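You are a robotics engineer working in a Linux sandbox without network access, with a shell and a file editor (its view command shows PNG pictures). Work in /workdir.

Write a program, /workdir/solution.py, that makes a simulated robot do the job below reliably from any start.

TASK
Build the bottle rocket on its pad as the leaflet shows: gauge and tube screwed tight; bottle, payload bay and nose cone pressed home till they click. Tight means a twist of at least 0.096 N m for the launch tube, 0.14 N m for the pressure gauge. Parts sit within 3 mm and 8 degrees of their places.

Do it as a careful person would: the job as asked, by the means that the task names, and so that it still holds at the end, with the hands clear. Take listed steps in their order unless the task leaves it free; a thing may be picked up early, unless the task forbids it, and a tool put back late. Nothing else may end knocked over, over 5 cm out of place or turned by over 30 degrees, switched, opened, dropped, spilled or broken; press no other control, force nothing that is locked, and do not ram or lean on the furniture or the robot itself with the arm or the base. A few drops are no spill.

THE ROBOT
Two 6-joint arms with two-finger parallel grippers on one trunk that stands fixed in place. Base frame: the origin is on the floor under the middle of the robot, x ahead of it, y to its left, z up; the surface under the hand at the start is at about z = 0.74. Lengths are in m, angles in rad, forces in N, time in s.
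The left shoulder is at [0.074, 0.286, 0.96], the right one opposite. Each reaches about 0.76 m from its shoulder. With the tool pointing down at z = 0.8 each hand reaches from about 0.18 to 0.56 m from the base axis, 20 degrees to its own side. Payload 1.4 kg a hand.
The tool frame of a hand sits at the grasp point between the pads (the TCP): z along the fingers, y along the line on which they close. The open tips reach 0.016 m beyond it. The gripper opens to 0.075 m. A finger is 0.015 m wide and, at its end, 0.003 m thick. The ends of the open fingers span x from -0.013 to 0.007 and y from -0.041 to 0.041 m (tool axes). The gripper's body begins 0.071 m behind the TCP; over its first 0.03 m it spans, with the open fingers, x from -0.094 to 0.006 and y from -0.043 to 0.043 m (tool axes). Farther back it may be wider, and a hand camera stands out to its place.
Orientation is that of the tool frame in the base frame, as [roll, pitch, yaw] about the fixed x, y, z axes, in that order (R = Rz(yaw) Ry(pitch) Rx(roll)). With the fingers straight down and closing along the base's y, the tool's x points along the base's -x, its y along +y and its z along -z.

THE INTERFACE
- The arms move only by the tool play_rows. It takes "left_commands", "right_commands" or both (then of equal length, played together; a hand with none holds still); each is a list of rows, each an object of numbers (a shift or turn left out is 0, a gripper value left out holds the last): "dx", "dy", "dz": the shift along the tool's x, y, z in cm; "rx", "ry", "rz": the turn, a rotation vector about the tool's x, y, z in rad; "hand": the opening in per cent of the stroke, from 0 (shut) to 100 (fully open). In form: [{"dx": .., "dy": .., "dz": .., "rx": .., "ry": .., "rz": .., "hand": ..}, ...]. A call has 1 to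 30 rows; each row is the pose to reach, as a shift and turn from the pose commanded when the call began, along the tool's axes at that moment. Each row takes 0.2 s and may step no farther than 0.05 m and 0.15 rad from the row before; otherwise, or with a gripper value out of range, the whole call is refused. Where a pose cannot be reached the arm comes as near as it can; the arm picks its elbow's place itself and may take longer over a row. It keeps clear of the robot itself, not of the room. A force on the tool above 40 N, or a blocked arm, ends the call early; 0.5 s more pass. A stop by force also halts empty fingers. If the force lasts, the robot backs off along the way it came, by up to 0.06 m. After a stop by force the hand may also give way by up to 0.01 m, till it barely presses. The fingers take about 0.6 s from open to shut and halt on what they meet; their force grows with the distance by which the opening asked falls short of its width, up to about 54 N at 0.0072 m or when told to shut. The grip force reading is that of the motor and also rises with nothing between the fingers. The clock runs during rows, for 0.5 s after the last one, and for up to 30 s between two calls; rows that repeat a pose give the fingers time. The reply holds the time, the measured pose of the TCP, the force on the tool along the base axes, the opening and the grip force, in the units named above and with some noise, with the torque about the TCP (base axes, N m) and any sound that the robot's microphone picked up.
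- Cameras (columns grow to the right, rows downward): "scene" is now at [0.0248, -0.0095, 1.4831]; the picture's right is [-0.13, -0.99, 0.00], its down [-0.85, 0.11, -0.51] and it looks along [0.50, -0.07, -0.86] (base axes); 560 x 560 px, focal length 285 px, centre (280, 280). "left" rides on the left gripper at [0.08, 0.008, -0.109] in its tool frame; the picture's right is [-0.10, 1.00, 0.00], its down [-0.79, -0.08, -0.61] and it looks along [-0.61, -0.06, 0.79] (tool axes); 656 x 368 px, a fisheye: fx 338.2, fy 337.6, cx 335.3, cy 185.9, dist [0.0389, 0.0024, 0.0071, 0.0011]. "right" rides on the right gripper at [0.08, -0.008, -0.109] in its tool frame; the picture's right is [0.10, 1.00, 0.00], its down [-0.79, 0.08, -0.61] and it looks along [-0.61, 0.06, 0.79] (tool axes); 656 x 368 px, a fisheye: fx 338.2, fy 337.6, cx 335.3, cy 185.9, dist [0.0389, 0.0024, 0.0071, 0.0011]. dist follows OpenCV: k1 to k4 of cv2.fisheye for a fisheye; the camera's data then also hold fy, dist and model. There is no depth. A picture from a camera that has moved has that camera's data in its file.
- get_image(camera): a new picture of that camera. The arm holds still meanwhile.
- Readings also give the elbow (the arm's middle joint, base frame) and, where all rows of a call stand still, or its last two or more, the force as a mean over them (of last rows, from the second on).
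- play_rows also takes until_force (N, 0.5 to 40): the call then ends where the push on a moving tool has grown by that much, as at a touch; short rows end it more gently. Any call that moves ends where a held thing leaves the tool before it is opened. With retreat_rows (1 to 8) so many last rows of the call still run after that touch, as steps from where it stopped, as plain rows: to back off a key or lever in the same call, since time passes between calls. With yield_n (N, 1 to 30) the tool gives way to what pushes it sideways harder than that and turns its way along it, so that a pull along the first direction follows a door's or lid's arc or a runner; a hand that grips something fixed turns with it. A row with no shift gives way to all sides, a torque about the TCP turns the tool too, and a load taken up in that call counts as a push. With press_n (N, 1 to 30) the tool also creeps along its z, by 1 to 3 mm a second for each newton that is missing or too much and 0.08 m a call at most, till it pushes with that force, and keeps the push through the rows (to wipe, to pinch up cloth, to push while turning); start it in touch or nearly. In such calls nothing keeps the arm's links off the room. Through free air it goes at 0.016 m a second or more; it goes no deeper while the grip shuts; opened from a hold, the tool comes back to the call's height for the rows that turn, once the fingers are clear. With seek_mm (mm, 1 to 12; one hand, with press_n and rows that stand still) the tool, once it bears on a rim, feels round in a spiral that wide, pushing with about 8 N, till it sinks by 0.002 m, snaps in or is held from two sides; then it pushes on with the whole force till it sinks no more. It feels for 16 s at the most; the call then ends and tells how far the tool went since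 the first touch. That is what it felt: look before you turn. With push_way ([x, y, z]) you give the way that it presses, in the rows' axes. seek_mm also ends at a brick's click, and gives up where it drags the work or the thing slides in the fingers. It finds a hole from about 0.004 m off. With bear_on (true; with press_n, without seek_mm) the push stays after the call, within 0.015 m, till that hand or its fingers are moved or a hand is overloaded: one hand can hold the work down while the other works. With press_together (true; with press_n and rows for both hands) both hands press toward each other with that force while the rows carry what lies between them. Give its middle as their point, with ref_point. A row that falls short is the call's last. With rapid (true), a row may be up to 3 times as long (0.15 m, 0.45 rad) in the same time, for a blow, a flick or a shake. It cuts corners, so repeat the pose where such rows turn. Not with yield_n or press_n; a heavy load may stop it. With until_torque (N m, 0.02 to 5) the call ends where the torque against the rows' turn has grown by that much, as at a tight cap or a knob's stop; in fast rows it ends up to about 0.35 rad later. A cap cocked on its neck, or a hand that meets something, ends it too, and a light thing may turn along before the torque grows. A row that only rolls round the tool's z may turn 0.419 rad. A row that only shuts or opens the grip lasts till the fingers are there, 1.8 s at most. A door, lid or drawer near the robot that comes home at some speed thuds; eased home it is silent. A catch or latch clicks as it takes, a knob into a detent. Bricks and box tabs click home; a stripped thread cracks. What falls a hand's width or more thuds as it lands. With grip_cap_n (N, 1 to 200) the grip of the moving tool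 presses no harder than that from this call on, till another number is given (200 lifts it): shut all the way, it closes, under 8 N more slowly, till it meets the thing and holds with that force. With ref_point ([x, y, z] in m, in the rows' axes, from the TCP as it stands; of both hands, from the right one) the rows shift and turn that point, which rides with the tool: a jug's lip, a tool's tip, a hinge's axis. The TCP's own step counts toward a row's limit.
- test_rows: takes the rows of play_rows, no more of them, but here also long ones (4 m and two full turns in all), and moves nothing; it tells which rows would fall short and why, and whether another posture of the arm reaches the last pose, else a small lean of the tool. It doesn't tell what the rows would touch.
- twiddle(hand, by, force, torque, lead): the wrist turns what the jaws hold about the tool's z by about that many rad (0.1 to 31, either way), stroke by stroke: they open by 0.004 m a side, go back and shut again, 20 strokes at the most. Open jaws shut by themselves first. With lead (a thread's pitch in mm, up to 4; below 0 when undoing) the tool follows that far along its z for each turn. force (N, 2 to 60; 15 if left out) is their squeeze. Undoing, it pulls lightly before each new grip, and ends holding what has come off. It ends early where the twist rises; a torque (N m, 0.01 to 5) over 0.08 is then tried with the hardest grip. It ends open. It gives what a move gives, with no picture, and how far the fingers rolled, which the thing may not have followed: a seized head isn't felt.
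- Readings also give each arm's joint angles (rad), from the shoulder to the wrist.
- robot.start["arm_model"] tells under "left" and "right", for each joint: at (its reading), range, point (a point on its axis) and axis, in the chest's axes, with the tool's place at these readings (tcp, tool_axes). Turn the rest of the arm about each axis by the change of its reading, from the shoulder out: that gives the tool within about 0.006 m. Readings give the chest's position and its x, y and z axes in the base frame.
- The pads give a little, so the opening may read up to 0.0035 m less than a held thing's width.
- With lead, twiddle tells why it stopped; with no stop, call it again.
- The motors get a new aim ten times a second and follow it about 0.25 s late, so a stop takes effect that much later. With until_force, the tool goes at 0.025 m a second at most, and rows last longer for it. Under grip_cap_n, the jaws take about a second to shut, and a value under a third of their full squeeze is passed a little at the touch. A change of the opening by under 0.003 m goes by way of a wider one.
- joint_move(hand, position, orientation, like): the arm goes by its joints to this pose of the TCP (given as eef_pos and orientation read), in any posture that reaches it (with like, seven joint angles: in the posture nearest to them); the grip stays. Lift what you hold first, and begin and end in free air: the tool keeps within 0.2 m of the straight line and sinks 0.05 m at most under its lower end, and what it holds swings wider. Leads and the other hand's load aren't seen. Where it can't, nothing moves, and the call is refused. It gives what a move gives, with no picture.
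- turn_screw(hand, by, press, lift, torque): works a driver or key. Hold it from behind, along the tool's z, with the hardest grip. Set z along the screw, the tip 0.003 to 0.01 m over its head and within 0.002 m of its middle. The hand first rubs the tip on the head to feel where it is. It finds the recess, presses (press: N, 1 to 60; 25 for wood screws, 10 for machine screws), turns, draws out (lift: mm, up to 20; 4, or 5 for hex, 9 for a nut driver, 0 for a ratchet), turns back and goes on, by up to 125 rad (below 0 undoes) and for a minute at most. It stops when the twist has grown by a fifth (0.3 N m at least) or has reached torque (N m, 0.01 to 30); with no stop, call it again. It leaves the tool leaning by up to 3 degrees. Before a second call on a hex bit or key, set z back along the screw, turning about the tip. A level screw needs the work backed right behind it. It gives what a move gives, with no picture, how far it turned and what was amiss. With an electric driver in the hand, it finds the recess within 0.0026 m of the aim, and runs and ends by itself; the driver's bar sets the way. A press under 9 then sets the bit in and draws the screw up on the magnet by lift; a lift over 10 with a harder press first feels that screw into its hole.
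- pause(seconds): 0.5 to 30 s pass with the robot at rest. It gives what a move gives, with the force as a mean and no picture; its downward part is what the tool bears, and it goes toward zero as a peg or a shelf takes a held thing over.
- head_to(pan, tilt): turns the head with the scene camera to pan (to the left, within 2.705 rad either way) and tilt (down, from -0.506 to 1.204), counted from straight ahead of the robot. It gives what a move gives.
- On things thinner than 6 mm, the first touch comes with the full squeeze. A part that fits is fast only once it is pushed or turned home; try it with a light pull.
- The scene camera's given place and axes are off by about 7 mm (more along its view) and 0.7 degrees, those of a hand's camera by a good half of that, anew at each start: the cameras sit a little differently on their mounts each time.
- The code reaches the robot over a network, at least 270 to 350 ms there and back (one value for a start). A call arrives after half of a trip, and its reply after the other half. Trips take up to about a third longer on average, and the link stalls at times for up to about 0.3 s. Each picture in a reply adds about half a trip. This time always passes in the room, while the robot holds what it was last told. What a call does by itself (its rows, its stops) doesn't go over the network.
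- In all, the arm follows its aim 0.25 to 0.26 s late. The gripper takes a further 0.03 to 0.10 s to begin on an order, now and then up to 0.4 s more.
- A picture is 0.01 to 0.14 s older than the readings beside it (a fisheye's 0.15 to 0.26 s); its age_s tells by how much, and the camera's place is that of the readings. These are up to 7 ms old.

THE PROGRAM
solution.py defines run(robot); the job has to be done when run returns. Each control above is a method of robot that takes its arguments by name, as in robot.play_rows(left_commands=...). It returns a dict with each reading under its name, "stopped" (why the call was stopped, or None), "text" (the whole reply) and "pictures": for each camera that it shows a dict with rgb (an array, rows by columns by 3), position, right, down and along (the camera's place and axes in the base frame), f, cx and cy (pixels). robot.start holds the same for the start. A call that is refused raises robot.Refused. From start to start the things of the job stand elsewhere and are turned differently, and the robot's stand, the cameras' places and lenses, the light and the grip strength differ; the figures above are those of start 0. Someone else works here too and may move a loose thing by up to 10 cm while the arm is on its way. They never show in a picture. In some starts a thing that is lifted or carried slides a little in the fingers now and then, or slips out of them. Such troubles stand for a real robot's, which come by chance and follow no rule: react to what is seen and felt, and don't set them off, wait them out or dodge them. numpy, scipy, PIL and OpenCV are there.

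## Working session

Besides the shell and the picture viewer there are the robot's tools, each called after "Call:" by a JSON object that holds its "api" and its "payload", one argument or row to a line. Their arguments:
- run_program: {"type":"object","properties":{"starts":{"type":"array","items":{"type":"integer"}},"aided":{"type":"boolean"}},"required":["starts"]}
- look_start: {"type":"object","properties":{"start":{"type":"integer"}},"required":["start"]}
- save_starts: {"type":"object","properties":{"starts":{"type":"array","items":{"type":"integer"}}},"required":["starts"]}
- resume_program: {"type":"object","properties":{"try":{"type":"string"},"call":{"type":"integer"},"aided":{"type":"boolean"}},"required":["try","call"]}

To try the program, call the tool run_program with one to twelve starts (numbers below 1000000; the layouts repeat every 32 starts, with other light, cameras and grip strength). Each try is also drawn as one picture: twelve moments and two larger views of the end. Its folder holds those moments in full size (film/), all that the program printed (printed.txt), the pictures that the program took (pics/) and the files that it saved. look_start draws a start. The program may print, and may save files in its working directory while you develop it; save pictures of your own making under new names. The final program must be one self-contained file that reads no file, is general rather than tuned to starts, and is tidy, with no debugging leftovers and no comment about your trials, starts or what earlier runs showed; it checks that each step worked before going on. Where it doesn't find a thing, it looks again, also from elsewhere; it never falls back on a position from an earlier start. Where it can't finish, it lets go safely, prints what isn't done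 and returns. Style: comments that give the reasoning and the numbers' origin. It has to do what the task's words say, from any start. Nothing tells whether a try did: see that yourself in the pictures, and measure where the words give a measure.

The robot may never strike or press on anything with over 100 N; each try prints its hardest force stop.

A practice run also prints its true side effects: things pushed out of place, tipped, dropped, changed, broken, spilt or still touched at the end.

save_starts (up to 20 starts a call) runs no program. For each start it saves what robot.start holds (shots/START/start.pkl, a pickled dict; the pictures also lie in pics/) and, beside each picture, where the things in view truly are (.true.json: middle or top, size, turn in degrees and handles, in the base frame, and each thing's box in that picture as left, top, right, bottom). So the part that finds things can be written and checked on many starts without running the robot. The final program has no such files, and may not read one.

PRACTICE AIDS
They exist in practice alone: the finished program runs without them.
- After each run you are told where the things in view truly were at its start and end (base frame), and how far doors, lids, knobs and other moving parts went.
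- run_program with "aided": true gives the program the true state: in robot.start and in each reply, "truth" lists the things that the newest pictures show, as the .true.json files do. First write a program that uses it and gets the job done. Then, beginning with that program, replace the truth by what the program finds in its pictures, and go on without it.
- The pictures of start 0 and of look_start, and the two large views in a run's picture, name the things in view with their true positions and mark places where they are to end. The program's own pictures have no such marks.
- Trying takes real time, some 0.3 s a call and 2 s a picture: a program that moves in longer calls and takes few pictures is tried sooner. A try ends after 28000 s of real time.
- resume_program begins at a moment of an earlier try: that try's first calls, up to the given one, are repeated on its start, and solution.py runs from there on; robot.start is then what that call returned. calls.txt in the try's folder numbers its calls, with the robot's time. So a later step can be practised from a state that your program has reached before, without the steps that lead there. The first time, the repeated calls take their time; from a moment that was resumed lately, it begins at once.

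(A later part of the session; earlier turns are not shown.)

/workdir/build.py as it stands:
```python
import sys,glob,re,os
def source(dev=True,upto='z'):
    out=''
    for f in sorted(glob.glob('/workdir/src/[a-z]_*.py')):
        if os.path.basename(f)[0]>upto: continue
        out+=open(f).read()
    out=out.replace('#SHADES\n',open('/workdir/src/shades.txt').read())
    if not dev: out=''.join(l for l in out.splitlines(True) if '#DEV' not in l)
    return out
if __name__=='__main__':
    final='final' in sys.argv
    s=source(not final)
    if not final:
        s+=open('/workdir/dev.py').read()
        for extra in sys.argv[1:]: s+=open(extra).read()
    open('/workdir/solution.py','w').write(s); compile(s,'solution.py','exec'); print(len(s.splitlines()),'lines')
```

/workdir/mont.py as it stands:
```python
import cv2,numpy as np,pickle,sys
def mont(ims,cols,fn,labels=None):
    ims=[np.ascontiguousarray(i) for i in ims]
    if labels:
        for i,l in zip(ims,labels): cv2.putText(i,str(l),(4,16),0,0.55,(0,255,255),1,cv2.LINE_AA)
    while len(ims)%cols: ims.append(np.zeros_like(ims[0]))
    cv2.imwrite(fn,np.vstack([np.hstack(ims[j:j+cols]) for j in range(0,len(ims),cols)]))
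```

```bash
cd /workdir && cat src/m_job.py dev.py
```

```text
# ---------------------------------------------------------------------------
# The job
# ---------------------------------------------------------------------------

# The leaflet's steps: the part, its base, the height of its seat over the base's foot, and its fit.
STEPS = [('gauge', 'stud', 0, Fit(0.0115, 0.0115, 0.0015, rests=0.006)),
         ('tube', 'socket', 0.004, Fit(0.016, 0.016, 0.0015, rests=0.006)),
         ('seal', 'tube', 0.016, Fit(0.079, 0.079, 0.001, rests=0.07, push=0, shove=0)),
         ('collar', 'tube', -0.004, Fit(0.028, 0.099, 0.0012)),
         ('can', 'collar', 0.038, Fit(0.008, 0.061, 0.0012)),
         *[('fin', 'can', 0, Fit(0.0443, 0.052, 0.0006, push=0, shove=3))] * 4,
         ('bottle', 'tube', 0.024, Fit(0.071, 0.073, 0.001, push=7, snaps=True)),
         ('bay', 'bottle', 0.117, Fit(0.022, 0.022, 0.001, push=7, snaps=True)),
         ('ballast', 'bay', 0.0245, Fit(0.008, 0.008, 0.0015, push=1)),
         ('chute', 'ballast', 0.013, Fit(0.005, 0.007, 0.0015, push=1)),
         ('nose', 'bay', 0.024, Fit(0.0086, 0.0475, 0.001, push=7, snaps=True))]
LATE_PARTS = ('bottle', 'bay', 'ballast', 'chute', 'nose')
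PITCH = 0.002
THREADS = dict(gauge=0.4, tube=0.28)
ANY_TURN = np.arange(0, TURN, SPIN_STEP)


class Job(Hands):
    def __init__(self, robot):
        super().__init__(robot)
        self.turning = None     # the seat of a part that is being turned on its base

    def work(self):
        self.survey()
        self.persist(self.look_ahead)
        for number, step in enumerate(STEPS):
            if done(self, number, step[0]): continue #DEV
            mark(self) #DEV
            self.persist(self.add, *step)
            if step[0] == 'fin' and not self.free_rails():
                self.persist(self.square_fins)
        for arm in self.arms:
            self.park(arm)

    def persist(self, task, *arguments):
        for self.world.setbacks in range(8):
            try:
                return task(*arguments)
            except Trouble as trouble:
                note('TROUBLE', trouble) #DEV
                last = trouble
                with contextlib.suppress(Trouble):
                    self.recover()
        raise last

    def recover(self):
        """Get the hands free of whatever went wrong."""
        thing, turning, self.turning = self.held(), self.turning, None
        if thing and turning:
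            self.let_go(turning)
        elif thing:
            thing.parent.ease()
            self.lift(thing, 0)

    def add(self, kind, base_kind, height, fit):
        """Fetch a part and fit it."""
        base, held = self.parts[base_kind], self.held()
        if held and held.kind != kind:
            self.set_aside(held)
        thing = self.held() or self.parts.get(kind) or self.next_fin()
        note(f'=== {kind}') #DEV
        self.seek(thing)
        if thing.parent is base:    # from an attempt that was broken off
            if kind in THREADS and thing.seat.height() < fit.rests + 0.004:
                return self.screw(thing.seat)
            if kind not in THREADS and self.shows_home(thing.seat):
                return self.confirm(thing.seat)

        def goals(router):
            if kind == 'fin':
                return ([router.station(base.pose() @ rail, base, fit) for rail in self.free_rails()]
                        + ([] if router.in_hand else self.turned_rails(router, fit)))
            return [router.station(base.pose() @ frame(height * UP), base, fit, ANY_TURN, kind in THREADS)]

        seat = self.bring(thing, goals)
        if kind in THREADS:
            return self.screw(seat)
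        arm = thing.parent
        self.let_go(seat)
        self.confirm(seat, fit.snaps and 'snap' in arm.heard)

    def bring(self, thing, goals):
        """Take a thing to one of the stations that goals(router) gives, by way of other places if
        need be, and lower it there. Returns its seat; it is still held."""
        for _ in range(14):
            self.seek(self.parts['pad'])
            self.seek(thing)
            leg = self.next_leg(thing, goals)
            if leg.cost == np.inf:
                self.make_room(thing)
                continue
            note(f'leg {leg.cost:.1f} {leg.arm.name} tilt {math.degrees(math.acos(-leg.grip.pose[2, 2])):.0f}', 'goal' if leg.end is leg.goal else 'air' if leg.meeting else leg.end.pose[:3, 3] * 100) #DEV
            if leg.goal.turn:
                self.rotate_can(leg.goal.turn)
            elif thing.parent not in self.arms:
                self.take(thing, leg.arm, leg.grip, leg.taken_at)
                self.lift(thing)
            elif leg.meeting:
                self.hand_over(thing, *leg.meeting)
            else:
                base, pose = leg.end.base, spun(leg.end.pose, leg.left_at)
                seat = Seat(thing, base, inv(base.pose()) @ pose if base else pose, leg.end.fit)
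                self.lower(seat)
                if leg.end is leg.goal:
                    return seat
                self.let_go(seat)
        raise Trouble(f'the {thing.kind} has been set down time and again')

    def next_leg(self, thing, goals):
        """Plan a thing's route. Odd grips are thought of only if the good ones won't do well."""
        router = Router(self.world, thing, self.grip if thing.parent in self.arms else None)
        leg = router.route(goals(router))
        if router.in_hand or leg.cost < 5 * LEG_COST:
            return leg
        router = Router(self.world, thing, odd=True)
        return min(leg, router.route(goals(router)), key=lambda leg: leg.cost)

    def loose_parts(self):
        return [t for t in self.world.things if t.found and t.parent is None and t.kind not in FURNITURE]

    def can_take(self, thing):
        return any(Router(self.world, thing, odd=odd).source().cost.min() < 8 for odd in (False, True))

    def make_room(self, thing):
        """Set aside a part that keeps the hands from a thing."""
        for other in sorted(self.loose_parts(), key=lambda t: norm(t.place() - thing.place()))[:5]:
            if other is not thing and not self.held():
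                other.found = False
                helps = self.can_take(thing)
                other.found = True
                if helps and not self.can_take(thing) and self.can_take(other):
                    return self.set_aside(other)
        raise Trouble(f'no way to bring the {thing.kind} to its place')

    def look_ahead(self):
        """Set aside the parts that the finished rocket would shut in."""
        rocket = self.parts['rocket']
        for thing in filter(None, [self.held(), *self.loose_parts()]):
            rocket.found = True
            shut_in = thing.kind in LATE_PARTS and not self.can_take(thing)
            rocket.found = False
            if thing.parent in self.arms or shut_in and self.can_take(thing):
                self.set_aside(thing)

    def set_aside(self, thing):
        """Put a part well clear of the rocket, of the robot, and of the ways to the farthest parts."""
        note(f'=== aside {thing.kind}') #DEV
        avoid = [np.linspace(self.parts['socket'].place(), (0.15, 0, TABLE), 9)]
        avoid += [np.linspace(shoulder(np.sign(t.place()[1])), t.place(), 20)[8:]
                  for t in self.loose_parts() if t is not thing and t.place()[0] > 0.62]

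        def goals(router):
            stations = [router.station(frame(p)) for p in router.spots()]
            for station in stations:
                apart = norm((np.vstack(avoid) - station.pose[:3, 3])[:, :2]).min()
                station.cost += (max(0.2 - apart, 0) / 0.03) ** 2
            return stations

        self.let_go(self.bring(thing, goals))

    def shows_home(self, seat):
        """Whether the last look found a thing in its seat: within the task's 3 mm, and upright."""
        there = seat.there()
        note(f'home? {seat.thing.kind}', there[:3, 3] * 1e3, 'lean %.1f' % (lean(there) / DEG), 'score %.2f' % self.world.scores.get(seat.thing, np.nan)) #DEV
        return self.world.scores.get(seat.thing, 0) > 0.13 and abs(there[2, 3]) < 0.003 and lean(there) < 6 * DEG

    def confirm(self, seat, felt=False):
        """Count a part as built if it has been felt to be fast in its seat, or shows there.
        If it doesn't at once, each hand in turn goes to have a better look."""
        thing, lookouts = seat.thing, list(self.arms)
        while not (self.shows_home(seat) or felt):
            if not lookouts:
                self.doubt(thing)
                raise Trouble(f'the {thing.kind} does not sit in its place')
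            self.lend_an_eye(lookouts.pop(), thing, [])
            self.look_closely(thing)
        thing.put(seat.base, spun(seat.local, heading(seat.there()[:3, 0])), six(0.4, 0.4, 0.6, 0.4, 0.4, 1))
        thing.built = True

    def screw(self, seat):
        """Turn a part clockwise, stroke by stroke, until two strokes running find it tight."""
        thing = seat.thing
        note(f'=== screw {thing.kind}') #DEV
        if thing.parent in self.arms:
            self.turning = seat
            self.park(self.other(thing.parent))
            self.stroke(seat, self.room_to_turn(thing))
            self.turning = None
            self.let_go(seat)
            mark(self) #DEV
        arm, grip, spin, angle = Router(self.world, thing).swing(-TURN)
        self.turning = seat
        self.take(thing, arm, grip, spin)
        total, was_tight = 0, False
        while True:
            went, tight = self.stroke(seat, angle)
            total -= went
            note(f'total {total / TURN:.2f}') #DEV
            self.leave(seat)
            if tight and was_tight or total > 5 * TURN:
                break
            was_tight = tight
            arm.follow(self.arc(arm, thing.pose() @ grip.pose, thing.pose(), -went), 0.02)
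            self.look(arm, thing)
            note('height %.1f' % (1e3 * seat.height())) #DEV
            arm.settle(spun(thing.pose(), -went) @ grip.pose)
            self.shut(thing, arm, grip, -went)
        self.turning = None
        self.draw_back(arm, thing)
        if not tight:
            raise Trouble(f'the {thing.kind} does not get tight')
        self.confirm(seat, total > 1.2 * TURN)

    def stroke(self, seat, angle):
        """Turn a held part by up to angle. Returns how far it went, and whether it is tight."""
        arm, axis = seat.thing.parent, seat.base.pose()
        start = shifted(arm.tool, -0.003 * UP)
        free = arm.follow(self.arc(arm, start, axis, angle, -angle / TURN * PITCH), 0.012, until_torque=0.15)
        went = stop = self.turned(start, arm.tool, angle / 2)
        note(f'stroke {went:.2f} of {angle:.2f} M', (arm.moment * 100), 'F', arm.force, 'lag %.0f' % (arm.roll_lag() * 1e3)) #DEV
        if free:
            return went, False
        arm.lead[3:] = 0
        aim, upright = went, -arm.tool[2, 2]
        while aim > max(angle - 0.1, stop - 0.7):
            aim -= 0.05 if arm.roll_lag() < 0.015 else 0.025
            arm.line(shifted(swung(start, axis[:3, 3], rot_z(aim)), aim / TURN * PITCH * UP))
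            went = self.turned(start, arm.tool, angle / 2)
            note(f'  step {aim:.3f} {went:.3f} M', (arm.moment * 100), 'F', arm.force, 'lag %.0f' % (arm.roll_lag() * 1e3)) #DEV
            if arm.roll_lag() > 0.01 + 0.09 * THREADS[seat.thing.kind] * upright:
                return went, True
        return went, False

    def room_to_turn(self, thing):
        router = Router(self.world, thing, self.grip)
        costs = router.costs(spun(thing.pose(), -np.arange(1, 19) * SPIN_STEP), 0)[self.arms.index(thing.parent), :, -1]
        return -SPIN_STEP * max(np.cumprod(costs < costs[0] + 2.5).sum(), 1)

    def free_rails(self):
        taken = [fin.local[:3, 3] for fin in self.world.fins if fin.built]
        return [rail for rail in RAILS if all(norm(rail[:3, 3] - p) > 0.02 for p in taken)]

    def next_fin(self):
        """One that has gone astray, else the nearest: its slot is then free for passing on the far ones."""
        return min((fin for fin in self.world.fins if not fin.built),
                   key=lambda fin: fin.place()[0] * (fin.known() and fin.parent is not self.parts['can']))

    def turned_rails(self, router, fit):
        """The stations that a fin could go to if the can, which is loose, were turned first."""
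        can, rails = self.parts['can'], self.free_rails()
        saved, options = can.local, []
        askew = heading((inv(self.parts['pad'].pose()) @ can.pose())[:3, 0])
        for facing in np.arange(0, TURN, 15 * DEG) - askew:
            turn, rail = min(((wrap(facing - heading(rail[:3, 0])), rail) for rail in rails), key=lambda p: abs(p[0]))
            can.local = spun(saved, turn)
            station = router.station(can.pose() @ rail, can, fit)
            station.cost += 1 + 0.2 * abs(turn) + 0.3 * (abs(wrap(askew + turn, TURN / 4)) > 0.1)
            station.turn = turn * (abs(turn) > 0.1)
            options.append(station)
        can.local = saved
        return options

    def rotate_can(self, angle):
        can, collar = self.parts['can'], self.parts['collar']
        seat = Seat(can, collar, frame(0.038 * UP), None)
        note(f'turn can {angle / DEG:.0f}') #DEV
        while abs(angle) > 1.5 * DEG:
            arm, grip, spin, part = Router(self.world, can).swing(angle)
            self.turning = seat
            self.take(can, arm, grip, spin)
            start = arm.tool
            arm.follow(self.arc(arm, start, collar.pose(), part), 0.012)
            arm.settle(swung(start, collar.place(), rot_z(part)))
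            angle -= self.turned(start, arm.tool, part)
            self.turning = None
            self.let_go(seat)
            self.confirm(seat)

    def square_fins(self):
        for _ in range(3):
            askew = wrap(heading((inv(self.parts['pad'].pose()) @ self.parts['can'].pose())[:3, 0]), TURN / 4)
            note(f'askew {askew / DEG:.1f}') #DEV
            if abs(askew) < 2 * DEG:
                return
            self.rotate_can(-askew)


def run(robot):
    Job(robot).work()


# ------------------------------- development only -------------------------------
import pickle, time, os, sys, traceback
np.set_printoptions(precision=1, suppress=True, linewidth=220)
NAMES={'launch pad':'pad','neck seal':'seal','release collar':'collar','fin can':'can','rocket fin':'fin','ballast weight':'ballast','rolled parachute':'chute','launch tube':'tube','rocket bottle':'bottle','payload bay':'bay','nose cone':'nose','pressure gauge':'gauge','fin holder':'rack','bottle holder':'stand'}
def snapshot(w):
    M=w.state.members; d=[]
    for m in M:
        e={k:v for k,v in m.__dict__.items() if k not in('state','parent','shape','robot','fingers','camera','at','seat')}
        if hasattr(m,'parent'): e['parent']=M.index(m.parent) if m.parent else None
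        d.append(e)
    return dict(members=d,P=np.float32(w.state.P),colours={M.index(k):v for k,v in w.table_colours.items()},footprint=w.footprint)
def restore(w,s):
    M=w.state.members; w.state.P=np.float64(s['P']); w.table_colours={M[k]:v for k,v in s['colours'].items()}; w.footprint=s['footprint']
    if len(s['members'])<len(M): w.state.P=np.pad(w.state.P,(0,6))
    for m,e in zip(M,s['members']):
        m.__dict__.update(e)
        if 'parent' in e: m.parent=None if e['parent'] is None else M[e['parent']]
class Tap:
    def __init__(s,robot,n=0): s.robot=robot; s.start=robot.start; s.Refused=robot.Refused; s.n=n; s.truth=None; s.moves=open('moves.pkl','wb'); s.clock=0
    def __getattr__(s,k):
        def call(**kw):
            if s.n>LIMIT or time.time()-T0>60*MINUTES: raise Enough
            r=getattr(s.robot,k)(**kw); s.n+=1; s.clock=r.get('clock',s.clock)
            if k=='get_image': s.truth=r.get('truth')
            if r.get('stopped') or r.get('heard') or 'out of reach' in r['text']:
                extra=[l for l in r['text'].split('\n') if not l.startswith(('clock','left_','right_','chest','head','truth','left joints','right joints','stops so far'))]
                note('  >>',' '.join(extra)[:230])
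            return r
        return call
TAP=None; RESUME=None; STOP=None
BRIEF=[]; LOG=None; LIMIT=1300; T0=time.time(); MINUTES=45
class Enough(BaseException): pass
def note(*a):
    if LOG is None: return
    s=' '.join(map(str,a)); print(f'[{TAP.n}]',s,file=LOG,flush=True)
    if s.startswith('aligned') and BRIEF: BRIEF[-1]+='+'
    if s.startswith(('===','turn can','askew')): BRIEF.append(f"{TAP.n} {s.replace('=== ','')}")
    if s.startswith('TROUBLE'): BRIEF.append(f'{TAP.n} !{s[8:75]}')
_study=World.study
def study(w,picture,camera,focus=(),widely=False):
    if TAP is None: return _study(w,picture,camera,focus,widely)
    pickle.dump(dict(n=TAP.n,world=snapshot(w),pic={k:v for k,v in picture.items() if k!='rgb'},camera=w.state.members.index(camera),focus=[w.state.members.index(t) for t in focus],search=widely,truth=TAP.truth,grip=JOB.grip and JOB.grip.__dict__),LOOKS); LOOKS.flush()
    t=time.process_time(); had=[x for x in w.things if x.found]; v=_study(w,picture,camera,focus,widely); CPU[0]+=time.process_time()-t
    s=f"look {'scene' if camera is w.head_camera else camera.parent.name[0]}"
    for x in w.things:
        if x in focus or x.found!=(x in had):
            s+=f" | {x.kind}{'' if x.found else ' LOST'} {w.scores.get(x,np.nan):.2f}"
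            c=[t for t in TAP.truth or [] if NAMES.get(t['name'])==x.kind]
            if c and x.known():
                p=x.middle()+(x.pose()[:3,0]*.01 if x.kind=='pad' else 0); t=min(c,key=lambda t:norm(p-t['centre'])); e=(p-t['centre'])*1e3
                if x.kind in('pad','rack','stand'): e[2]=0
                s+=f" e{e} t{lean(x.pose())/DEG:.0f}/{t['tilt']}"
    if '|' in s: note(s)
    return v
World.study=study
_play=Arm.play
def play(a,commands,**o):
    r=_play(a,commands,**o)
    if TAP: pickle.dump(dict(n=TAP.n,arm=a.name,rows=len(commands),cmd=commands[-1],read=a.reading,tool=a.tool,q=a.q,lead=a.lead,force=a.force,moment=a.moment,gap=a.gap,opt=o,stopped=a.stopped),TAP.moves); TAP.moves.flush()
    return r
Arm.play=play
def mark(job):
    if TAP: pickle.dump(dict(n=TAP.n,world=snapshot(job.world),grip=job.grip and job.grip.__dict__),MARKS); MARKS.flush(); note('mark')
def done(job,number,kind): return number-5<4-len(job.free_rails()) if kind=='fin' else job.parts[kind].built
def loadall(fn):
    f=open(fn,'rb'); out=[]
    while True:
        try: out.append(pickle.load(f))
        except EOFError: return out
CPU=[0]
def run(robot):
    global TAP,LOOKS,MARKS,JOB,LOG
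    LOG=open('log.txt','w')
    LOOKS=open('looks.pkl','wb'); MARKS=open('marks.pkl','wb'); TAP=Tap(robot,RESUME[1] if RESUME else 0); start=robot.start
    if RESUME:
        import glob
        TAP.start=dict(start,pictures=pickle.load(open('/workdir/shots/0/start.pkl','rb'))['pictures'])
    JOB=job=Job(TAP)
    if RESUME:
        m=[m for m in loadall(f'/workdir/runs/{RESUME[0]}/marks.pkl') if m['n']==RESUME[1]][-1]; restore(job.world,m['world']); job.survey=lambda:None; job.grip=m['grip'] and Grip(**m['grip'])
    try: (STOP or Job.work)(job)
    except (Trouble,Enough) as e: BRIEF.append('END '+repr(e)); traceback.print_exc(file=LOG)
    except Exception: BRIEF.append(traceback.format_exc()[-500:])
    B=[b for i,b in enumerate(BRIEF) if b.split(' ',1)[-1] not in [x.split(' ',1)[-1] for x in BRIEF[max(0,i-2):i]] or 'fin' in b]
    LOG.flush(); print('; '.join(B)[-1300:],f'| cpu {time.process_time():.0f} real {(time.time()-T0)/60:.0f} min')
```

```bash
cd /workdir && ls runs | tail -8 && awk -F'[][]' '$2>=478 && $2<=600' runs/030_start12/log.txt | cut -c1-170 | head -130
```

```text
029_start6
029_start7
029_start8
030_start12
030_start2
030_start3
030_start4
030_start8
[478] look r | fin 0.80 e[ 9.4 -1.5  0.3] t1/1
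[478] home? fin [-0.6  0.7  0.5] lean 0.7 score 0.86
[478] mark
[478] === fin
[478] leg 3.5 left tilt 10 goal
[481] look l | fin 0.79 e[12.8 -1.6  0.1] t0/0
[487] look l | fin 0.56 e[12.8 -1.6  0.1] t0/0
[491] gap 3.6
[493] look l | fin 0.97 e[ 9.1 -1.7  1. ] t0/1
[493] leg 2.5 left tilt 9 goal
[495] look l | can 0.89 e[ 9.3 -2.3  1. ] t0/0 | fin 0.65 e[ 9.1 -2.2  1.8] t1/1
[497] helper worth 2.6 far 0.25
[499] look l | can 0.95 e[ 9.4 -2.2  1. ] t0/0 | fin 0.80 e[ 9.3 -2.1  2.5] t0/1
[500] look r | can 0.82 e[ 9.4 -2.2  1. ] t0/0 | fin 0.90 e[10.  -2.1  1.3] t0/1
[501]   to 49.7 h 50.5 off [-0.3  0.5] [-0.1  0.3  0. ] F [0.3 0.1 0.2] 
[502]   to 48.6 h 49.6 off [-0.2  0.7] [-0.1  0.3 -0.1] F [ 0.2 -1.3  0.3] 
[503] look l | can 0.92 e[ 9.4 -2.2  1. ] t0/0 | fin 0.87 e[10.1 -0.9  0.7] t0/1
[504] look r | can 0.89 e[ 9.4 -2.2  1. ] t0/0 | fin 0.96 e[10.  -0.9  0.6] t0/1
[505]   to 47.9 h 46.0 off [-0.1  1.6] [0.3 0.2 0.2] F [-1.7  1.9  0.5] 
[506]   to 47.6 h 46.1 off [-0.6  0.3] [0.2 0.2 0.1] F [-0.5 -0.1 -0.1] 
[507]   to 47.3 h 46.2 off [ 0.4 -0.3] [ 0.1 -0.   0.1] F [ 1.7 -0.7 -0.3] 
[508]   to 47.0 h 46.0 off [ 1.  -0.5] [ 0.1 -0.1  0.1] F [ 0.7  0.5 -0.5] 
[509]   to 46.7 h 45.7 off [ 1.  -0.5] [ 0.1 -0.1  0.1] F [ 2.   0.2 -0.5] 
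[510]   to 46.4 h 44.7 off [0.3 0.2] [ 0.1 -0.1  0.2] F [ 1.7 -0.1  2. ] 
[510] aligned fin in 7 aside [0. 0. 0.] miss 0.3 h 44.7
[511]   to 42.4 h 44.0 off [ 2.3 -0.6] [-0.  -0.5  0.2] F [ 1.8 -0.7  2.1] 
[512]   to 38.4 h 42.8 off [ 6.3 -0.8] [-0.3 -1.5  0.2] F [ 4.6 -2.   2.9] 
[515] look l | can 0.87 e[10.4 -1.2  1. ] t0/0 | fin 0.88 e[ 9.3 -1.4  1.9] t1/0
[516] look r | can 0.90 e[10.4 -1.2  1. ] t0/0 | fin 0.93 e[10.5 -1.4  1.1] t0/0
[517]   to 51.5 h 50.5 off [0.2 1.6] [ 0.3 -0.2 -0. ] F [ 1.  -1.1  0.2] 
[518]   to 50.4 h 49.9 off [0.3 0.6] [ 0.1 -0.4 -0.1] F [ 3.4 -0.1  0.3] 
[519] look l | can 0.91 e[10.4 -1.2  1. ] t0/0 | fin 0.88 e[10.1 -1.4  1.1] t1/0
[520] look r | can 0.91 e[10.4 -1.2  1. ] t0/0 | fin 0.94 e[10.1 -1.5  0.7] t0/0
[521]   to 49.8 h 49.2 off [-0.   1.1] [ 0.2 -0.1 -0.3] F [0.6 0.2 1.3] 
[522]   to 49.3 h 49.3 off [-0.5 -0.7] [ 0.1 -0.3 -0.3] F [-0.1  0.4  0.4] 
[523]   to 48.8 h 48.5 off [-0.  -0.4] [-0.   0.1  0.1] F [0.  0.7 0.3] 
[524]   to 48.5 h 48.6 off [-0.  -0.6] [-0.   0.1  0.1] F [-1.3  0.4  0.2] 
[525]   to 48.2 h 48.4 off [ 0.3 -0.6] [-0.  -0.   0.2] F [-1.   1.   0.4] 
[526]   to 47.9 h 48.4 off [ 0.3 -0.6] [-0.  -0.   0.2] F [ 0.   0.3 -0.6] 
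[526] aligned fin in 7 aside [0. 0. 0.] miss 0.7 h 48.4
[527]   to 43.9 h 44.4 off [ 1.2 -0.4] [ 0.  -0.2 -0.2] F [-0.3  0.2  0.6] 
[528]   to 39.9 h 43.9 off [ 2.8 -1. ] [-0.3 -0.7 -0.1] F [2.3 0.3 3.1] 
[529]   to 35.9 h 43.1 off [ 5.4 -1.6] [-0.5 -1.2 -0.2] F [-0.4 -0.3  2.6] 
[532] look l | can 0.81 e[10.4 -1.2  1. ] t0/0 | fin 0.90 e[10.1 -1.8  1.6] t0/0
[533] look r | can 0.87 e[10.4 -1.2  1. ] t0/0 | fin 0.94 e[10.2 -1.8  0.9] t0/0
[534]   to 51.9 h 50.5 off [-1.9  0.6] [ 0.   0.2 -0.2] F [ 0.1 -0.5  0.8] 
[535]   to 50.8 h 50.3 off [-1.3  0.6] [ 0.   0.2 -0.2] F [-1.7  0.3 -0.1] 
[536] look l | can 0.82 e[10.4 -1.2  1. ] t0/0 | fin 0.89 e[ 9.7 -0.9  0.6] t0/0
[537] look r | can 0.87 e[10.4 -1.2  1. ] t0/0 | fin 0.95 e[ 9.6 -0.9  0.3] t0/0
[538]   to 49.8 h 49.2 off [-0.2 -1. ] [-0.   0.2 -0.1] F [-0.7  0.9 -0.4] 
[539]   to 49.3 h 49.3 off [ 0.2 -0. ] [-0.   0.2 -0. ] F [-1.9  0.4 -0.7] 
[539] aligned fin in 3 aside [0.8 0.2 0. ] miss 0.2 h 49.3
[540]   to 45.3 h 46.2 off [ 1.8 -0.8] [-0.1 -0.1  0.1] F [ 0.6 -0.1 -0.1] 
[541]   to 41.3 h 44.2 off [ 2.2 -0.8] [-0.1 -0.3  0. ] F [ 1.3 -0.1  1.8] 
[542]   to 37.3 h 43.2 off [ 6.1 -2.2] [-0.5 -1.1 -0. ] F [ 1.5 -1.1  2.4] 
[545] look l | can 0.87 e[10.3 -1.2  1. ] t0/0 | fin 0.89 e[ 9.5 -1.6  1.5] t1/0
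[546] look r | can 0.88 e[10.3 -1.3  1. ] t0/0 | fin 0.92 e[ 9.7 -1.6  0.6] t0/0
[547]   to 51.7 h 48.9 off [0.6 2. ] [ 0.   0.2 -0.1] F [ 5.4 -2.5  0.1] 
[548]   to 51.4 h 48.1 off [0.2 0.6] [ 0.   0.2 -0.1] F [ 2.  -0.3 -0.2] 
[549] look l | can 0.80 e[10.3 -1.3  1. ] t0/0 | fin 0.91 e[ 9.8 -2.3  1.4] t0/1
[550] look r | can 0.88 e[10.3 -1.3  1. ] t0/0 | fin 0.94 e[ 9.8 -2.3  1.2] t0/1
[551]   to 51.1 h 48.5 off [0.2 0.2] [0.2 0.3 0.2] F [ 1.6 -0.8 -0.3] 
[551] aligned fin in 2 aside [-0.8 -0.2  0. ] miss 0.3 h 48.5
[552]   to 47.1 h 44.9 off [0.3 0. ] [-0.2 -0.1  0.1] F [ 3.4 -1.4  1.8] 
[553]   to 43.1 h 44.2 off [ 3. -1.] [-0.4 -0.5  0.1] F [ 3.3 -0.7  2.1] 
[554]   to 39.1 h 43.5 off [ 5.  -1.8] [-0.6 -1.3  0.1] F [ 2.4 -0.9  1.5] 
[557] look l | can 0.87 e[10.3 -1.3  1. ] t0/0 | fin 0.89 e[10.  -1.6  1.3] t0/0
[558] look r | can 0.86 e[10.3 -1.3  1. ] t0/0 | fin 0.91 e[10.1 -1.6  0.5] t0/0
[559]   to 51.7 h 51.0 off [-2.  -0.1] [-0.1 -0.2 -0.1] F [-2.4  0.7  0.4] 
[560]   to 50.4 h 48.9 off [ 0.1 -0.3] [-0.  -0.2  0.1] F [-4.1  1.6 -0.4] 
[561] look l | can 0.83 e[10.3 -1.3  1. ] t0/0 | fin 0.89 e[10.5 -1.3  0.4] t1/0
[562] look r | can 0.87 e[10.3 -1.3  1. ] t0/0 | fin 0.92 e[10.4 -1.4  0.3] t0/0
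[563]   to 50.0 h 49.2 off [ 0.9 -0.4] [-0.1 -0.4  0.1] F [-2.2  1.1  0. ] 
[564]   to 49.5 h 47.8 off [-0.1 -0.3] [-0.1 -0.   0.1] F [-5.7  2.3 -1. ] 
[565]   to 49.2 h 47.8 off [-0.2 -0.3] [-0.  -0.1  0.1] F [-0.3 -0.5  0.5] 
[566]   to 48.9 h 47.7 off [ 0.  -0.1] [-0.  -0.1  0.1] F [-1.5  1.   0.1] 
[566] aligned fin in 5 aside [1.6 0.5 0. ] miss 0.1 h 47.7
[567]   to 44.9 h 45.3 off [ 1.8 -0.6] [-0.1 -0.3  0.1] F [ 0.8 -0.3 -0.3] 
[568]   to 40.9 h 44.1 off [ 3.2 -1.7] [-0.2 -0.7  0.1] F [ 0.7 -0.3  1.8] 
[569]   to 36.9 h 42.8 off [ 7.8 -3.3] [-0.6 -1.6  0.1] F [ 2.1 -0.7  3.7] 
[572] look l | can 0.84 e[10.3 -1.3  1. ] t0/0 | fin 0.90 e[ 9.6 -1.8  2. ] t0/0
[573] look r | can 0.87 e[10.3 -1.3  1. ] t0/0 | fin 0.89 e[ 9.8 -1.8  1.1] t0/0
[574]   to 51.4 h 47.8 off [-0.1  1.1] [ 0.2  0.5 -0.2] F [ 4.2 -0.9  0.8] 
[575]   to 51.1 h 47.7 off [-0.2  0.7] [ 0.2  0.5 -0.2] F [ 0.4 -0.1 -0.6] 
[576] look l | can 0.80 e[10.3 -1.3  1. ] t0/0 | fin 0.92 e[ 9.6 -2.4  1.7] t0/1
[577] look r | can 0.86 e[10.3 -1.3  1. ] t0/0 | fin 0.90 e[ 9.7 -2.4  1.3] t1/1
[578]   to 50.8 h 47.4 off [ 0.5 -0.5] [-0.1  0.1  0.2] F [1.7 0.1 0.6] 
[579]   to 50.5 h 47.0 off [ 0.5 -0.4] [-0.2 -0.1  0.1] F [ 2.6 -0.6  0.3] 
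[580]   to 50.2 h 46.9 off [ 0.5 -0.4] [-0.2 -0.1  0.1] F [ 1.5 -0.9 -0.1] 
[581]   to 49.9 h 46.4 off [ 0.2 -0.5] [-0.2 -0.1  0.1] F [ 1.5 -0.3  0.9] 
[582]   to 49.6 h 46.2 off [ 0.2 -0.5] [-0.2 -0.1  0.1] F [ 1.3 -0.6  1.6] 
[583]   to 49.3 h 46.1 off [0. 0.] [ 0.1 -0.1 -0.1] F [-1.   2.4 -0.7] 
[583] aligned fin in 7 aside [-1.6 -0.5  0. ] miss 0.1 h 46.1
[584]   to 45.3 h 44.2 off [ 0.6 -0.3] [ 0.  -0.3 -0. ] F [ 2.5 -1.   2.8] 
[585]   to 41.3 h 44.2 off [ 1.1 -0.6] [-0.  -0.4 -0. ] F [ 3.9 -1.3  4.3] 
[588] look l | can 0.87 e[10.3 -1.3  1. ] t0/0 | fin 0.89 e[ 9.4 -1.9  1.7] t1/0
[589] look r | can 0.83 e[10.3 -1.3  1. ] t0/0 | fin 0.91 e[ 9.6 -1.9  0.9] t1/0
[590]   to 50.6 h 50.8 off [ 0.9 -0.3] [ 0.1 -0.4 -0.2] F [-2.5  2.1 -0.9] 
[591]   to 49.4 h 50.9 off [1. 0.] [-0.  -0.5 -0.1] F [0.9 0.8 1.5] 
[592] look l | can 0.81 e[10.3 -1.3  1. ] t0/0 | fin 0.90 e[10.3 -2.   1.3] t1/0
[593] look r | can 0.82 e[10.3 -1.3  1. ] t0/0 | fin 0.89 e[10.2 -2.   1. ] t0/0
[594]   to 48.1 h 49.0 off [ 0.9 -0.7] [-0.  -0.5 -0.1] F [ 4.8 -1.6  0.7] 
[595]   to 47.8 h 48.3 off [ 0.6 -0. ] [-0.  -0.3 -0.1] F [ 1.1 -0.4  0. ] 
[596]   to 47.5 h 46.5 off [-0.4 -0. ] [-0.1 -0.2 -0.1] F [0.  0.  0.2] 
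[597]   to 47.2 h 45.2 off [-0.8  0.4] [ 0.  -0.2 -0.1] F [0.9 0.  0.5] 
[598]   to 46.9 h 45.2 off [-0.8  0.5] [ 0.  -0.2 -0.1] F [ 0.7  0.2 -0.1] 
[599]   to 46.6 h 45.3 off [-0.3  0.2] [0.2 0.1 0.2] F [-0.6  0.9 -0.2] 
[599] aligned fin in 7 aside [-2.4 -0.7  0. ] miss 0.4 h 45.3
[600]   to 42.6 h 44.3 off [ 0.8 -0.3] [ 0.2 -0.1  0.2] F [ 0.7 -0.2  2.4] 
```

```bash
cd /workdir && awk -F'[][]' '$2>=600 && $2<=1130' runs/030_start12/log.txt | grep -v "   to \|look " | cut -c1-150 | head -100; cat sh.py raw.py
```

```text
[615] aligned fin in 7 aside [2.4 0.7 0. ] miss 0.2 h 45.0
[629] aligned fin in 5 aside [-0.2  0.8  0. ] miss 0.3 h 47.7
[634]   press h 41.3 off [ 8.6 -3.   0.8 -0.5 -2.1  0.1] F [ 2.8 -0.5  2.1] 
[648] aligned fin in 7 aside [ 0.2 -0.8  0. ] miss 0.7 h 45.9
[665] aligned fin in 7 aside [0.6 1.  0. ] miss 0.4 h 47.5
[676]   press h 27.7 off [18.3 -1.8  1.7 -1.1 -4.3  0.4] F [ 0.4 -0.1  2.8] 
[688] aligned fin in 5 aside [ 1.  -0.6  0. ] miss 0.1 h 47.0
[692]   press h 41.2 off [ 0.6 -0.   0.3 -0.1 -0.6 -0.1] F [ 1.3 -0.6  4.2] 
[694] TROUBLE the fin does not go in
[698] === fin
[698] leg 2.6 left tilt 16 goal
[703] helper worth 2.6 far 0.25
[711] aligned fin in 2 aside [0. 0. 0.] miss 0.9 h 44.6
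[719]   press h 32.7 off [14.7 -3.1  1.5 -0.7 -4.   0.6] F [0.8 0.7 3.2] 
[730] aligned fin in 4 aside [0. 0. 0.] miss 0.3 h 45.2
[734]   press h 39.4 off [ 4.4 -1.5  0.7 -0.2 -1.7  0.1] F [-3.5  3.6  1.4] 
[748] aligned fin in 7 aside [0.8 0.3 0. ] miss 0.4 h 45.7
[752]   press h 40.4 off [ 4.3 -2.1  0.4 -0.1 -0.9  0.1] F [1.8 0.  3.5] 
[763] aligned fin in 4 aside [-0.8 -0.3  0. ] miss 0.2 h 45.9
[779] aligned fin in 7 aside [1.6 0.6 0. ] miss 1.4 h 45.1
[794] aligned fin in 6 aside [-1.6 -0.6  0. ] miss 0.5 h 44.7
[806] aligned fin in 3 aside [-2.4 -0.9  0. ] miss 0.1 h 47.4
[817] aligned fin in 2 aside [2.4 0.9 0. ] miss 0.1 h 48.3
[830] home? fin [0. 0. 0.] lean 0.0 score -0.91
[830] helper worth 2.2 far 0.2
[833] home? fin [0. 0. 0.] lean 0.0 score -0.15
[833] helper worth 2.1 far 0.2
[836] home? fin [0. 0. 0.] lean 0.0 score -0.19
[836] TROUBLE the fin does not sit in its place
[836] === fin
[836] === seek fin
[843]   find fin [(-0.02, [0.39, 0.13]), (-0.51, [0.39, 0.13]), (0.49, [0.37, 0.09]), (0.73, [0.42, 0.1]), (0.72, [0.43, 0.12])] None
[843] === aside bottle
[843] leg 2.6 left tilt 30 goal
[852] gap 50.2
[854] leg 2.5 left tilt 31 goal
[862]   press h 0.2 off [ 0.  -0.1 -0.   0.2 -0.5  0.1] F [ 0.2 -0.2  1.4] 
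[866] leg 5.7 left tilt 0 goal
[868] TROUBLE the fin has moved
[868] === fin
[868] leg 4.4 right tilt 20 goal
[868] turn can -106
[878] gap 65.1
[880] TROUBLE the can is not well between the fingers
[880] === fin
[880] leg 5.1 right tilt 40 goal
[880] turn can -106
[888] gap 58.8
[897] home? can [-0.4  0.2  0.2] lean 0.8 score 0.82
[912] gap 59.0
[918] home? can [-0.3  0.1  0.1] lean 0.3 score 0.94
[918] leg 3.7 right tilt 40 goal
[927] gap 3.6
[929] leg 4.1 right tilt 40 goal
[933] helper worth 2.7 far 0.25
[943] aligned fin in 4 aside [0. 0. 0.] miss 0.3 h 47.5
[954] aligned fin in 2 aside [0. 0. 0.] miss 0.2 h 49.1
[967] home? fin [0.  1.  0.8] lean 0.5 score 0.87
[967] mark
[967] === fin
[967] leg 3.7 left tilt 10 goal
[970] TROUBLE the fin has moved
[970] === fin
[970] leg 3.4 left tilt 10 goal
[972] TROUBLE the fin has moved
[972] === fin
[972] leg 4.2 left tilt 20 goal
[980] TROUBLE the fin has moved
[980] === fin
[980] leg 13.4 left tilt 120 air
[980] turn can -95
[989] gap 59.2
[996] home? can [ 1.  -0.4  0.4] lean 0.5 score 0.92
[996] leg 15.5 left tilt 120 air
[1007] gap 54.4
[1009] leg 7.3 left tilt 121 air
[1022] gap 3.6
[1026] leg 4.5 right tilt 60 goal
[1030] helper worth 2.7 far 0.25
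[1043] aligned fin in 7 aside [0. 0. 0.] miss 2.0 h 46.2
[1058] aligned fin in 6 aside [0. 0. 0.] miss 0.9 h 44.6
[1070] home? fin [-0.5  0.5  0.4] lean 0.9 score 0.84
[1070] askew 1.7
[1070] mark
[1070] === bottle
[1070] leg 2.5 left tilt 30 goal
[1082] gap 50.4
[1084] leg 2.5 left tilt 32 goal
[1088] helper worth 2.6 far 0.25
[1096] aligned bottle in 2 aside [0. 0. 0.] miss 0.2 h 75.2
[1108]   >> heard: snap
[1108]   press h -0.0 off [ 0.7 -0.5  0.   0.1 -0.  -0.2] F [ 0.8 -0.6  3.4] snap
[1113] home? bottle [-0.5 -0.2  0.2] lean 0.6 score 0.88
[1113] mark
[1113] === bay
[1113] leg 2.8 right tilt 30 goal
[1121] TROUBLE the bay is not where it was
[1121] === bay
[1121] === seek bay
[1127]   find bay [(0.71, [0.36, -0.37]), (0.69, [0.35, -0.36]), (0.65, [0.38, -0.34]), (0.35, [0.74, -0.63])] None
exec(open('/workdir/off.py').read())
a=sys.argv; o=dict(x.split('=') for x in a[3:])
show(a[1],[int(x) for x in a[2].split(',')],cols=int(o.get('cols',2)),zoom=float(o.get('zoom',1)),crop=eval(o.get('crop','None')))
# raw crops centred on a thing: raw.py kind half zoom cols RUN:n,n ...
exec(open('/workdir/off.py').read())
kind,half,zoom,cols=sys.argv[1],int(sys.argv[2]),float(sys.argv[3]),int(sys.argv[4]); ims=[]
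for a in sys.argv[5:]:
    r,ns=a.split(':'); d=rundir(r); L={l['n']:l for l in loadall(d+'/looks.pkl')}
    for n in map(int,ns.split(',')):
        w=newworld(); restore(w,L[n]['world']); p,cam=picture(d,L[n],w); v=View(p,cam,w.posture())
        t=w.parts[kind] if kind in w.parts else w.state.members[L[n]['focus'][0]]
        u=v.project(t.middle()); im=cv2.getRectSubPix(p['rgb'][:,:,::-1].copy(),(2*half,2*half),tuple(map(float,u)))
        im=cv2.resize((255*(im/255.)**.7).astype(np.uint8),None,fx=zoom,fy=zoom,interpolation=cv2.INTER_CUBIC); cv2.putText(im,f'{r[-2:]}:{n}',(4,16),0,.55,(0,255,0),2); ims.append(im)
ims+=[ims[0]*0]*(-len(ims)%cols)
cv2.imwrite('v/a.png',np.vstack([np.hstack(ims[k:k+cols]) for k in range(0,len(ims),cols)]))
```

```bash
cd /workdir && export OMP_NUM_THREADS=1 OPENBLAS_NUM_THREADS=1 && cat off.py && python3 sh.py 030_start12 503,504,519,520
```

```text
# offline helpers: exec'd on top of the program's source
import sys,pickle,json,time,os,glob
sys.path.insert(0,'/workdir')
import build as _b
open('/tmp/sol.py','w').write(_b.source(upto=os.environ.get('UPTO','z')))
exec(compile(open('/tmp/sol.py').read(),'/tmp/sol.py','exec'))
from mont import mont
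np.set_printoptions(precision=2,suppress=True,linewidth=200)
NAMES={'launch pad':'pad','neck seal':'seal','release collar':'collar','fin can':'can','rocket fin':'fin','ballast weight':'ballast','rolled parachute':'chute','launch tube':'tube','rocket bottle':'bottle','payload bay':'bay','nose cone':'nose','pressure gauge':'gauge','fin holder':'rack','bottle holder':'stand'}
def truepose(t):
    n=NAMES[t['name']]; R=rot_z(t['yaw']*DEG); p=np.array([*t['centre'][:2],t['foot_top_z'][0]])
    if n=='pad': p=p-R@[0.010,0,0]
    if n=='fin': p=p-R@[0.0275,0,0]
    return n,frame(p,R)
def layout(i):
    import tab; T=tab.things(i%32); out={}
    for k,t in T.items():
        if k!='fins': n,P=truepose(t); out[n]=P
    if 'rack' not in out:
        P=[truepose(t)[1] for t in T['fins']]
        out['rack']=frame([*(np.mean([p[:3,3] for p in P],0)+P[0][:3,0]*.0255)[:2],TABLE],P[0][:3,:3])
    P=out['tube']; out['stand']=frame([*(P[:3,3]-P[:3,0]*.05)[:2],TABLE],P[:3,:3]@rot_z(TURN/2))
    return out
def overlay(w,view,zoom=1,crop=None,gamma=.8):
    im=(255*(np.clip(view.rgb[:,:,::-1],0,255)/255.)**gamma).astype(np.uint8)
    o=np.zeros(2)
    if crop: o=np.array(crop[:2]); im=im[crop[1]:crop[3],crop[0]:crop[2]]
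    im=cv2.resize(im,None,fx=zoom,fy=zoom,interpolation=cv2.INTER_CUBIC)
    nodes=[t for t in w.things if t.known()]+(view.camera.parent.fingers if view.camera is not w.head_camera else [])
    for n,(e,c,s) in view.outlines(nodes,w.bodies(view.camera)).items():
        for p,cc in zip(view.project(carry(n.pose(),e[:,:3])),c):
            cv2.circle(im,tuple((((p-o+.5)*zoom-.5)*16).astype(int).tolist()),int(6+4*zoom),(255,255,0) if cc[0]!=cc[1] else (255,0,255),-1,cv2.LINE_AA,4)
    return im
_d=open('/workdir/dev.py').read()
exec(_d[_d.index('def snapshot'):_d.index('class Tap')]); exec(_d[_d.index('def loadall'):_d.index('CPU=[0]')])
from PIL import Image
class FakeRobot:
    def __init__(s,i=0): s.start=pickle.load(open(f'/workdir/shots/{i}/start.pkl','rb'))
def rundir(r):
    return glob.glob(f'/workdir/runs/{r}')[0] if '_' in str(r) else sorted(glob.glob(f'/workdir/runs/{int(r):03d}_*'))[0]
def newworld():
    r=FakeRobot(); return World(r.start,functools.partial(Arm,r))
def picture(d,l,w):
    cam=w.state.members[l['camera']]; name='scene' if cam is w.head_camera else cam.parent.name
    return dict(l['pic'],rgb=np.array(Image.open(picfiles(d).get(l['n'],f"{d}/pics/000_{name}.png")).convert('RGB'))),cam
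@functools.lru_cache(None)
def picfiles(d):
    calls=[int(x.split()[0]) for x in open(d+'/calls.txt') if 'get_image' in x]
    fs=sorted((f for f in glob.glob(d+'/pics/*.png') if not os.path.basename(f).startswith('000')),key=lambda f:int(os.path.basename(f).split('_')[0]))
    return dict(zip(calls[::-1],fs[::-1]))
def replay(d,l,w=None):
    """restore the world before a logged look, and redo it"""
    w=w or newworld(); restore(w,l['world']); p,cam=picture(d,l,w); M=w.state.members
    return w,w.study(p,cam,[M[k] for k in l['focus']],l['search'])
def setread(w,l):
    M=w.state.members
    for a in w.arms:
        e=l['world']['members'][M.index(a)]; T=e['reading']
        a.read({f'{a.name}_eef_pos':T[:3,3],f'{a.name}_orientation':Rotation.from_matrix(T[:3,:3]).as_euler('xyz'),f'{a.name}_finger_gap':e['gap'],f'{a.name}_wrist_force':e['force'],f'{a.name}_moment':e['moment']})
    w.head.local=l['world']['members'][M.index(w.head)]['local']
def note(*a): pass
def rerun(d,each=None):
    """redo the survey of a run with the present code"""
    L=loadall(d+'/looks.pkl'); r=FakeRobot(); r.head_to=lambda **k:None; j=Job(r); w=j.world; M=w.state.members; it=iter(L); j.views=[]
    for a in w.arms: a.camera.local=L[0]['world']['members'][M.index(a.camera)]['local']
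    def look(arm=None,*focus,widely=False):
        l=next(it); setread(w,l); p,cam=picture(d,l,w); v=w.study(p,cam,focus,widely); j.views.append(v)
        if each: each(w,v,l)
        return v
    j.look=j.look_from_above=look; j.travel=j.park=lambda *a,**k:None; j.survey()
    return j
def errors(w,i):
    L=layout(i); out={}
    for k,T in L.items():
        t=w.parts[k]
        out[k]=(t.place()-T[:3,3])*1e3 if t.known() else None
    return out
def load(d):
    i=int(d.split('start')[1]); w=newworld(); restore(w,pickle.load(open(f'/workdir/worlds/{i%32}.pkl','rb'))); V=[]
    for l in loadall(d+'/looks.pkl')[:13]:
        setread(w,l); p,cam=picture(d,l,w); v=View(p,cam,w.posture()); v.read_colours(w.bodies(cam),w.table_colours.get(cam)); V.append(v)
    return i,w,V
def atlook(r,n):
    """a Job whose world is as it was just after the look at call n"""
    d=rundir(r); l=[l for l in loadall(d+'/looks.pkl') if l['n']==n][0]; j=Job(FakeRobot()); w,v=replay(d,l,j.world); j.view=v
    if l.get('grip'): j.grip=Grip(**l['grip'])
    return j
def show(r,ns,out='v/a.png',cols=2,after=True,zoom=1,crop=None):
    d=rundir(r); L=loadall(d+'/looks.pkl'); ims=[]
    for l in L:
        if l['n'] in ns:
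            w,v=replay(d,l); im=overlay(w,v,zoom,crop); im=cv2.resize(im,(656,368)) if im.shape[0]==560 and not crop else im
            cv2.putText(im,str(l['n']),(5,20),0,.6,(0,255,0),2); ims.append(im)
    ims+=[ims[0]*0]*(-len(ims)%cols)
    cv2.imwrite(out,np.vstack([np.hstack(ims[k:k+cols]) for k in range(0,len(ims),cols)]))
```

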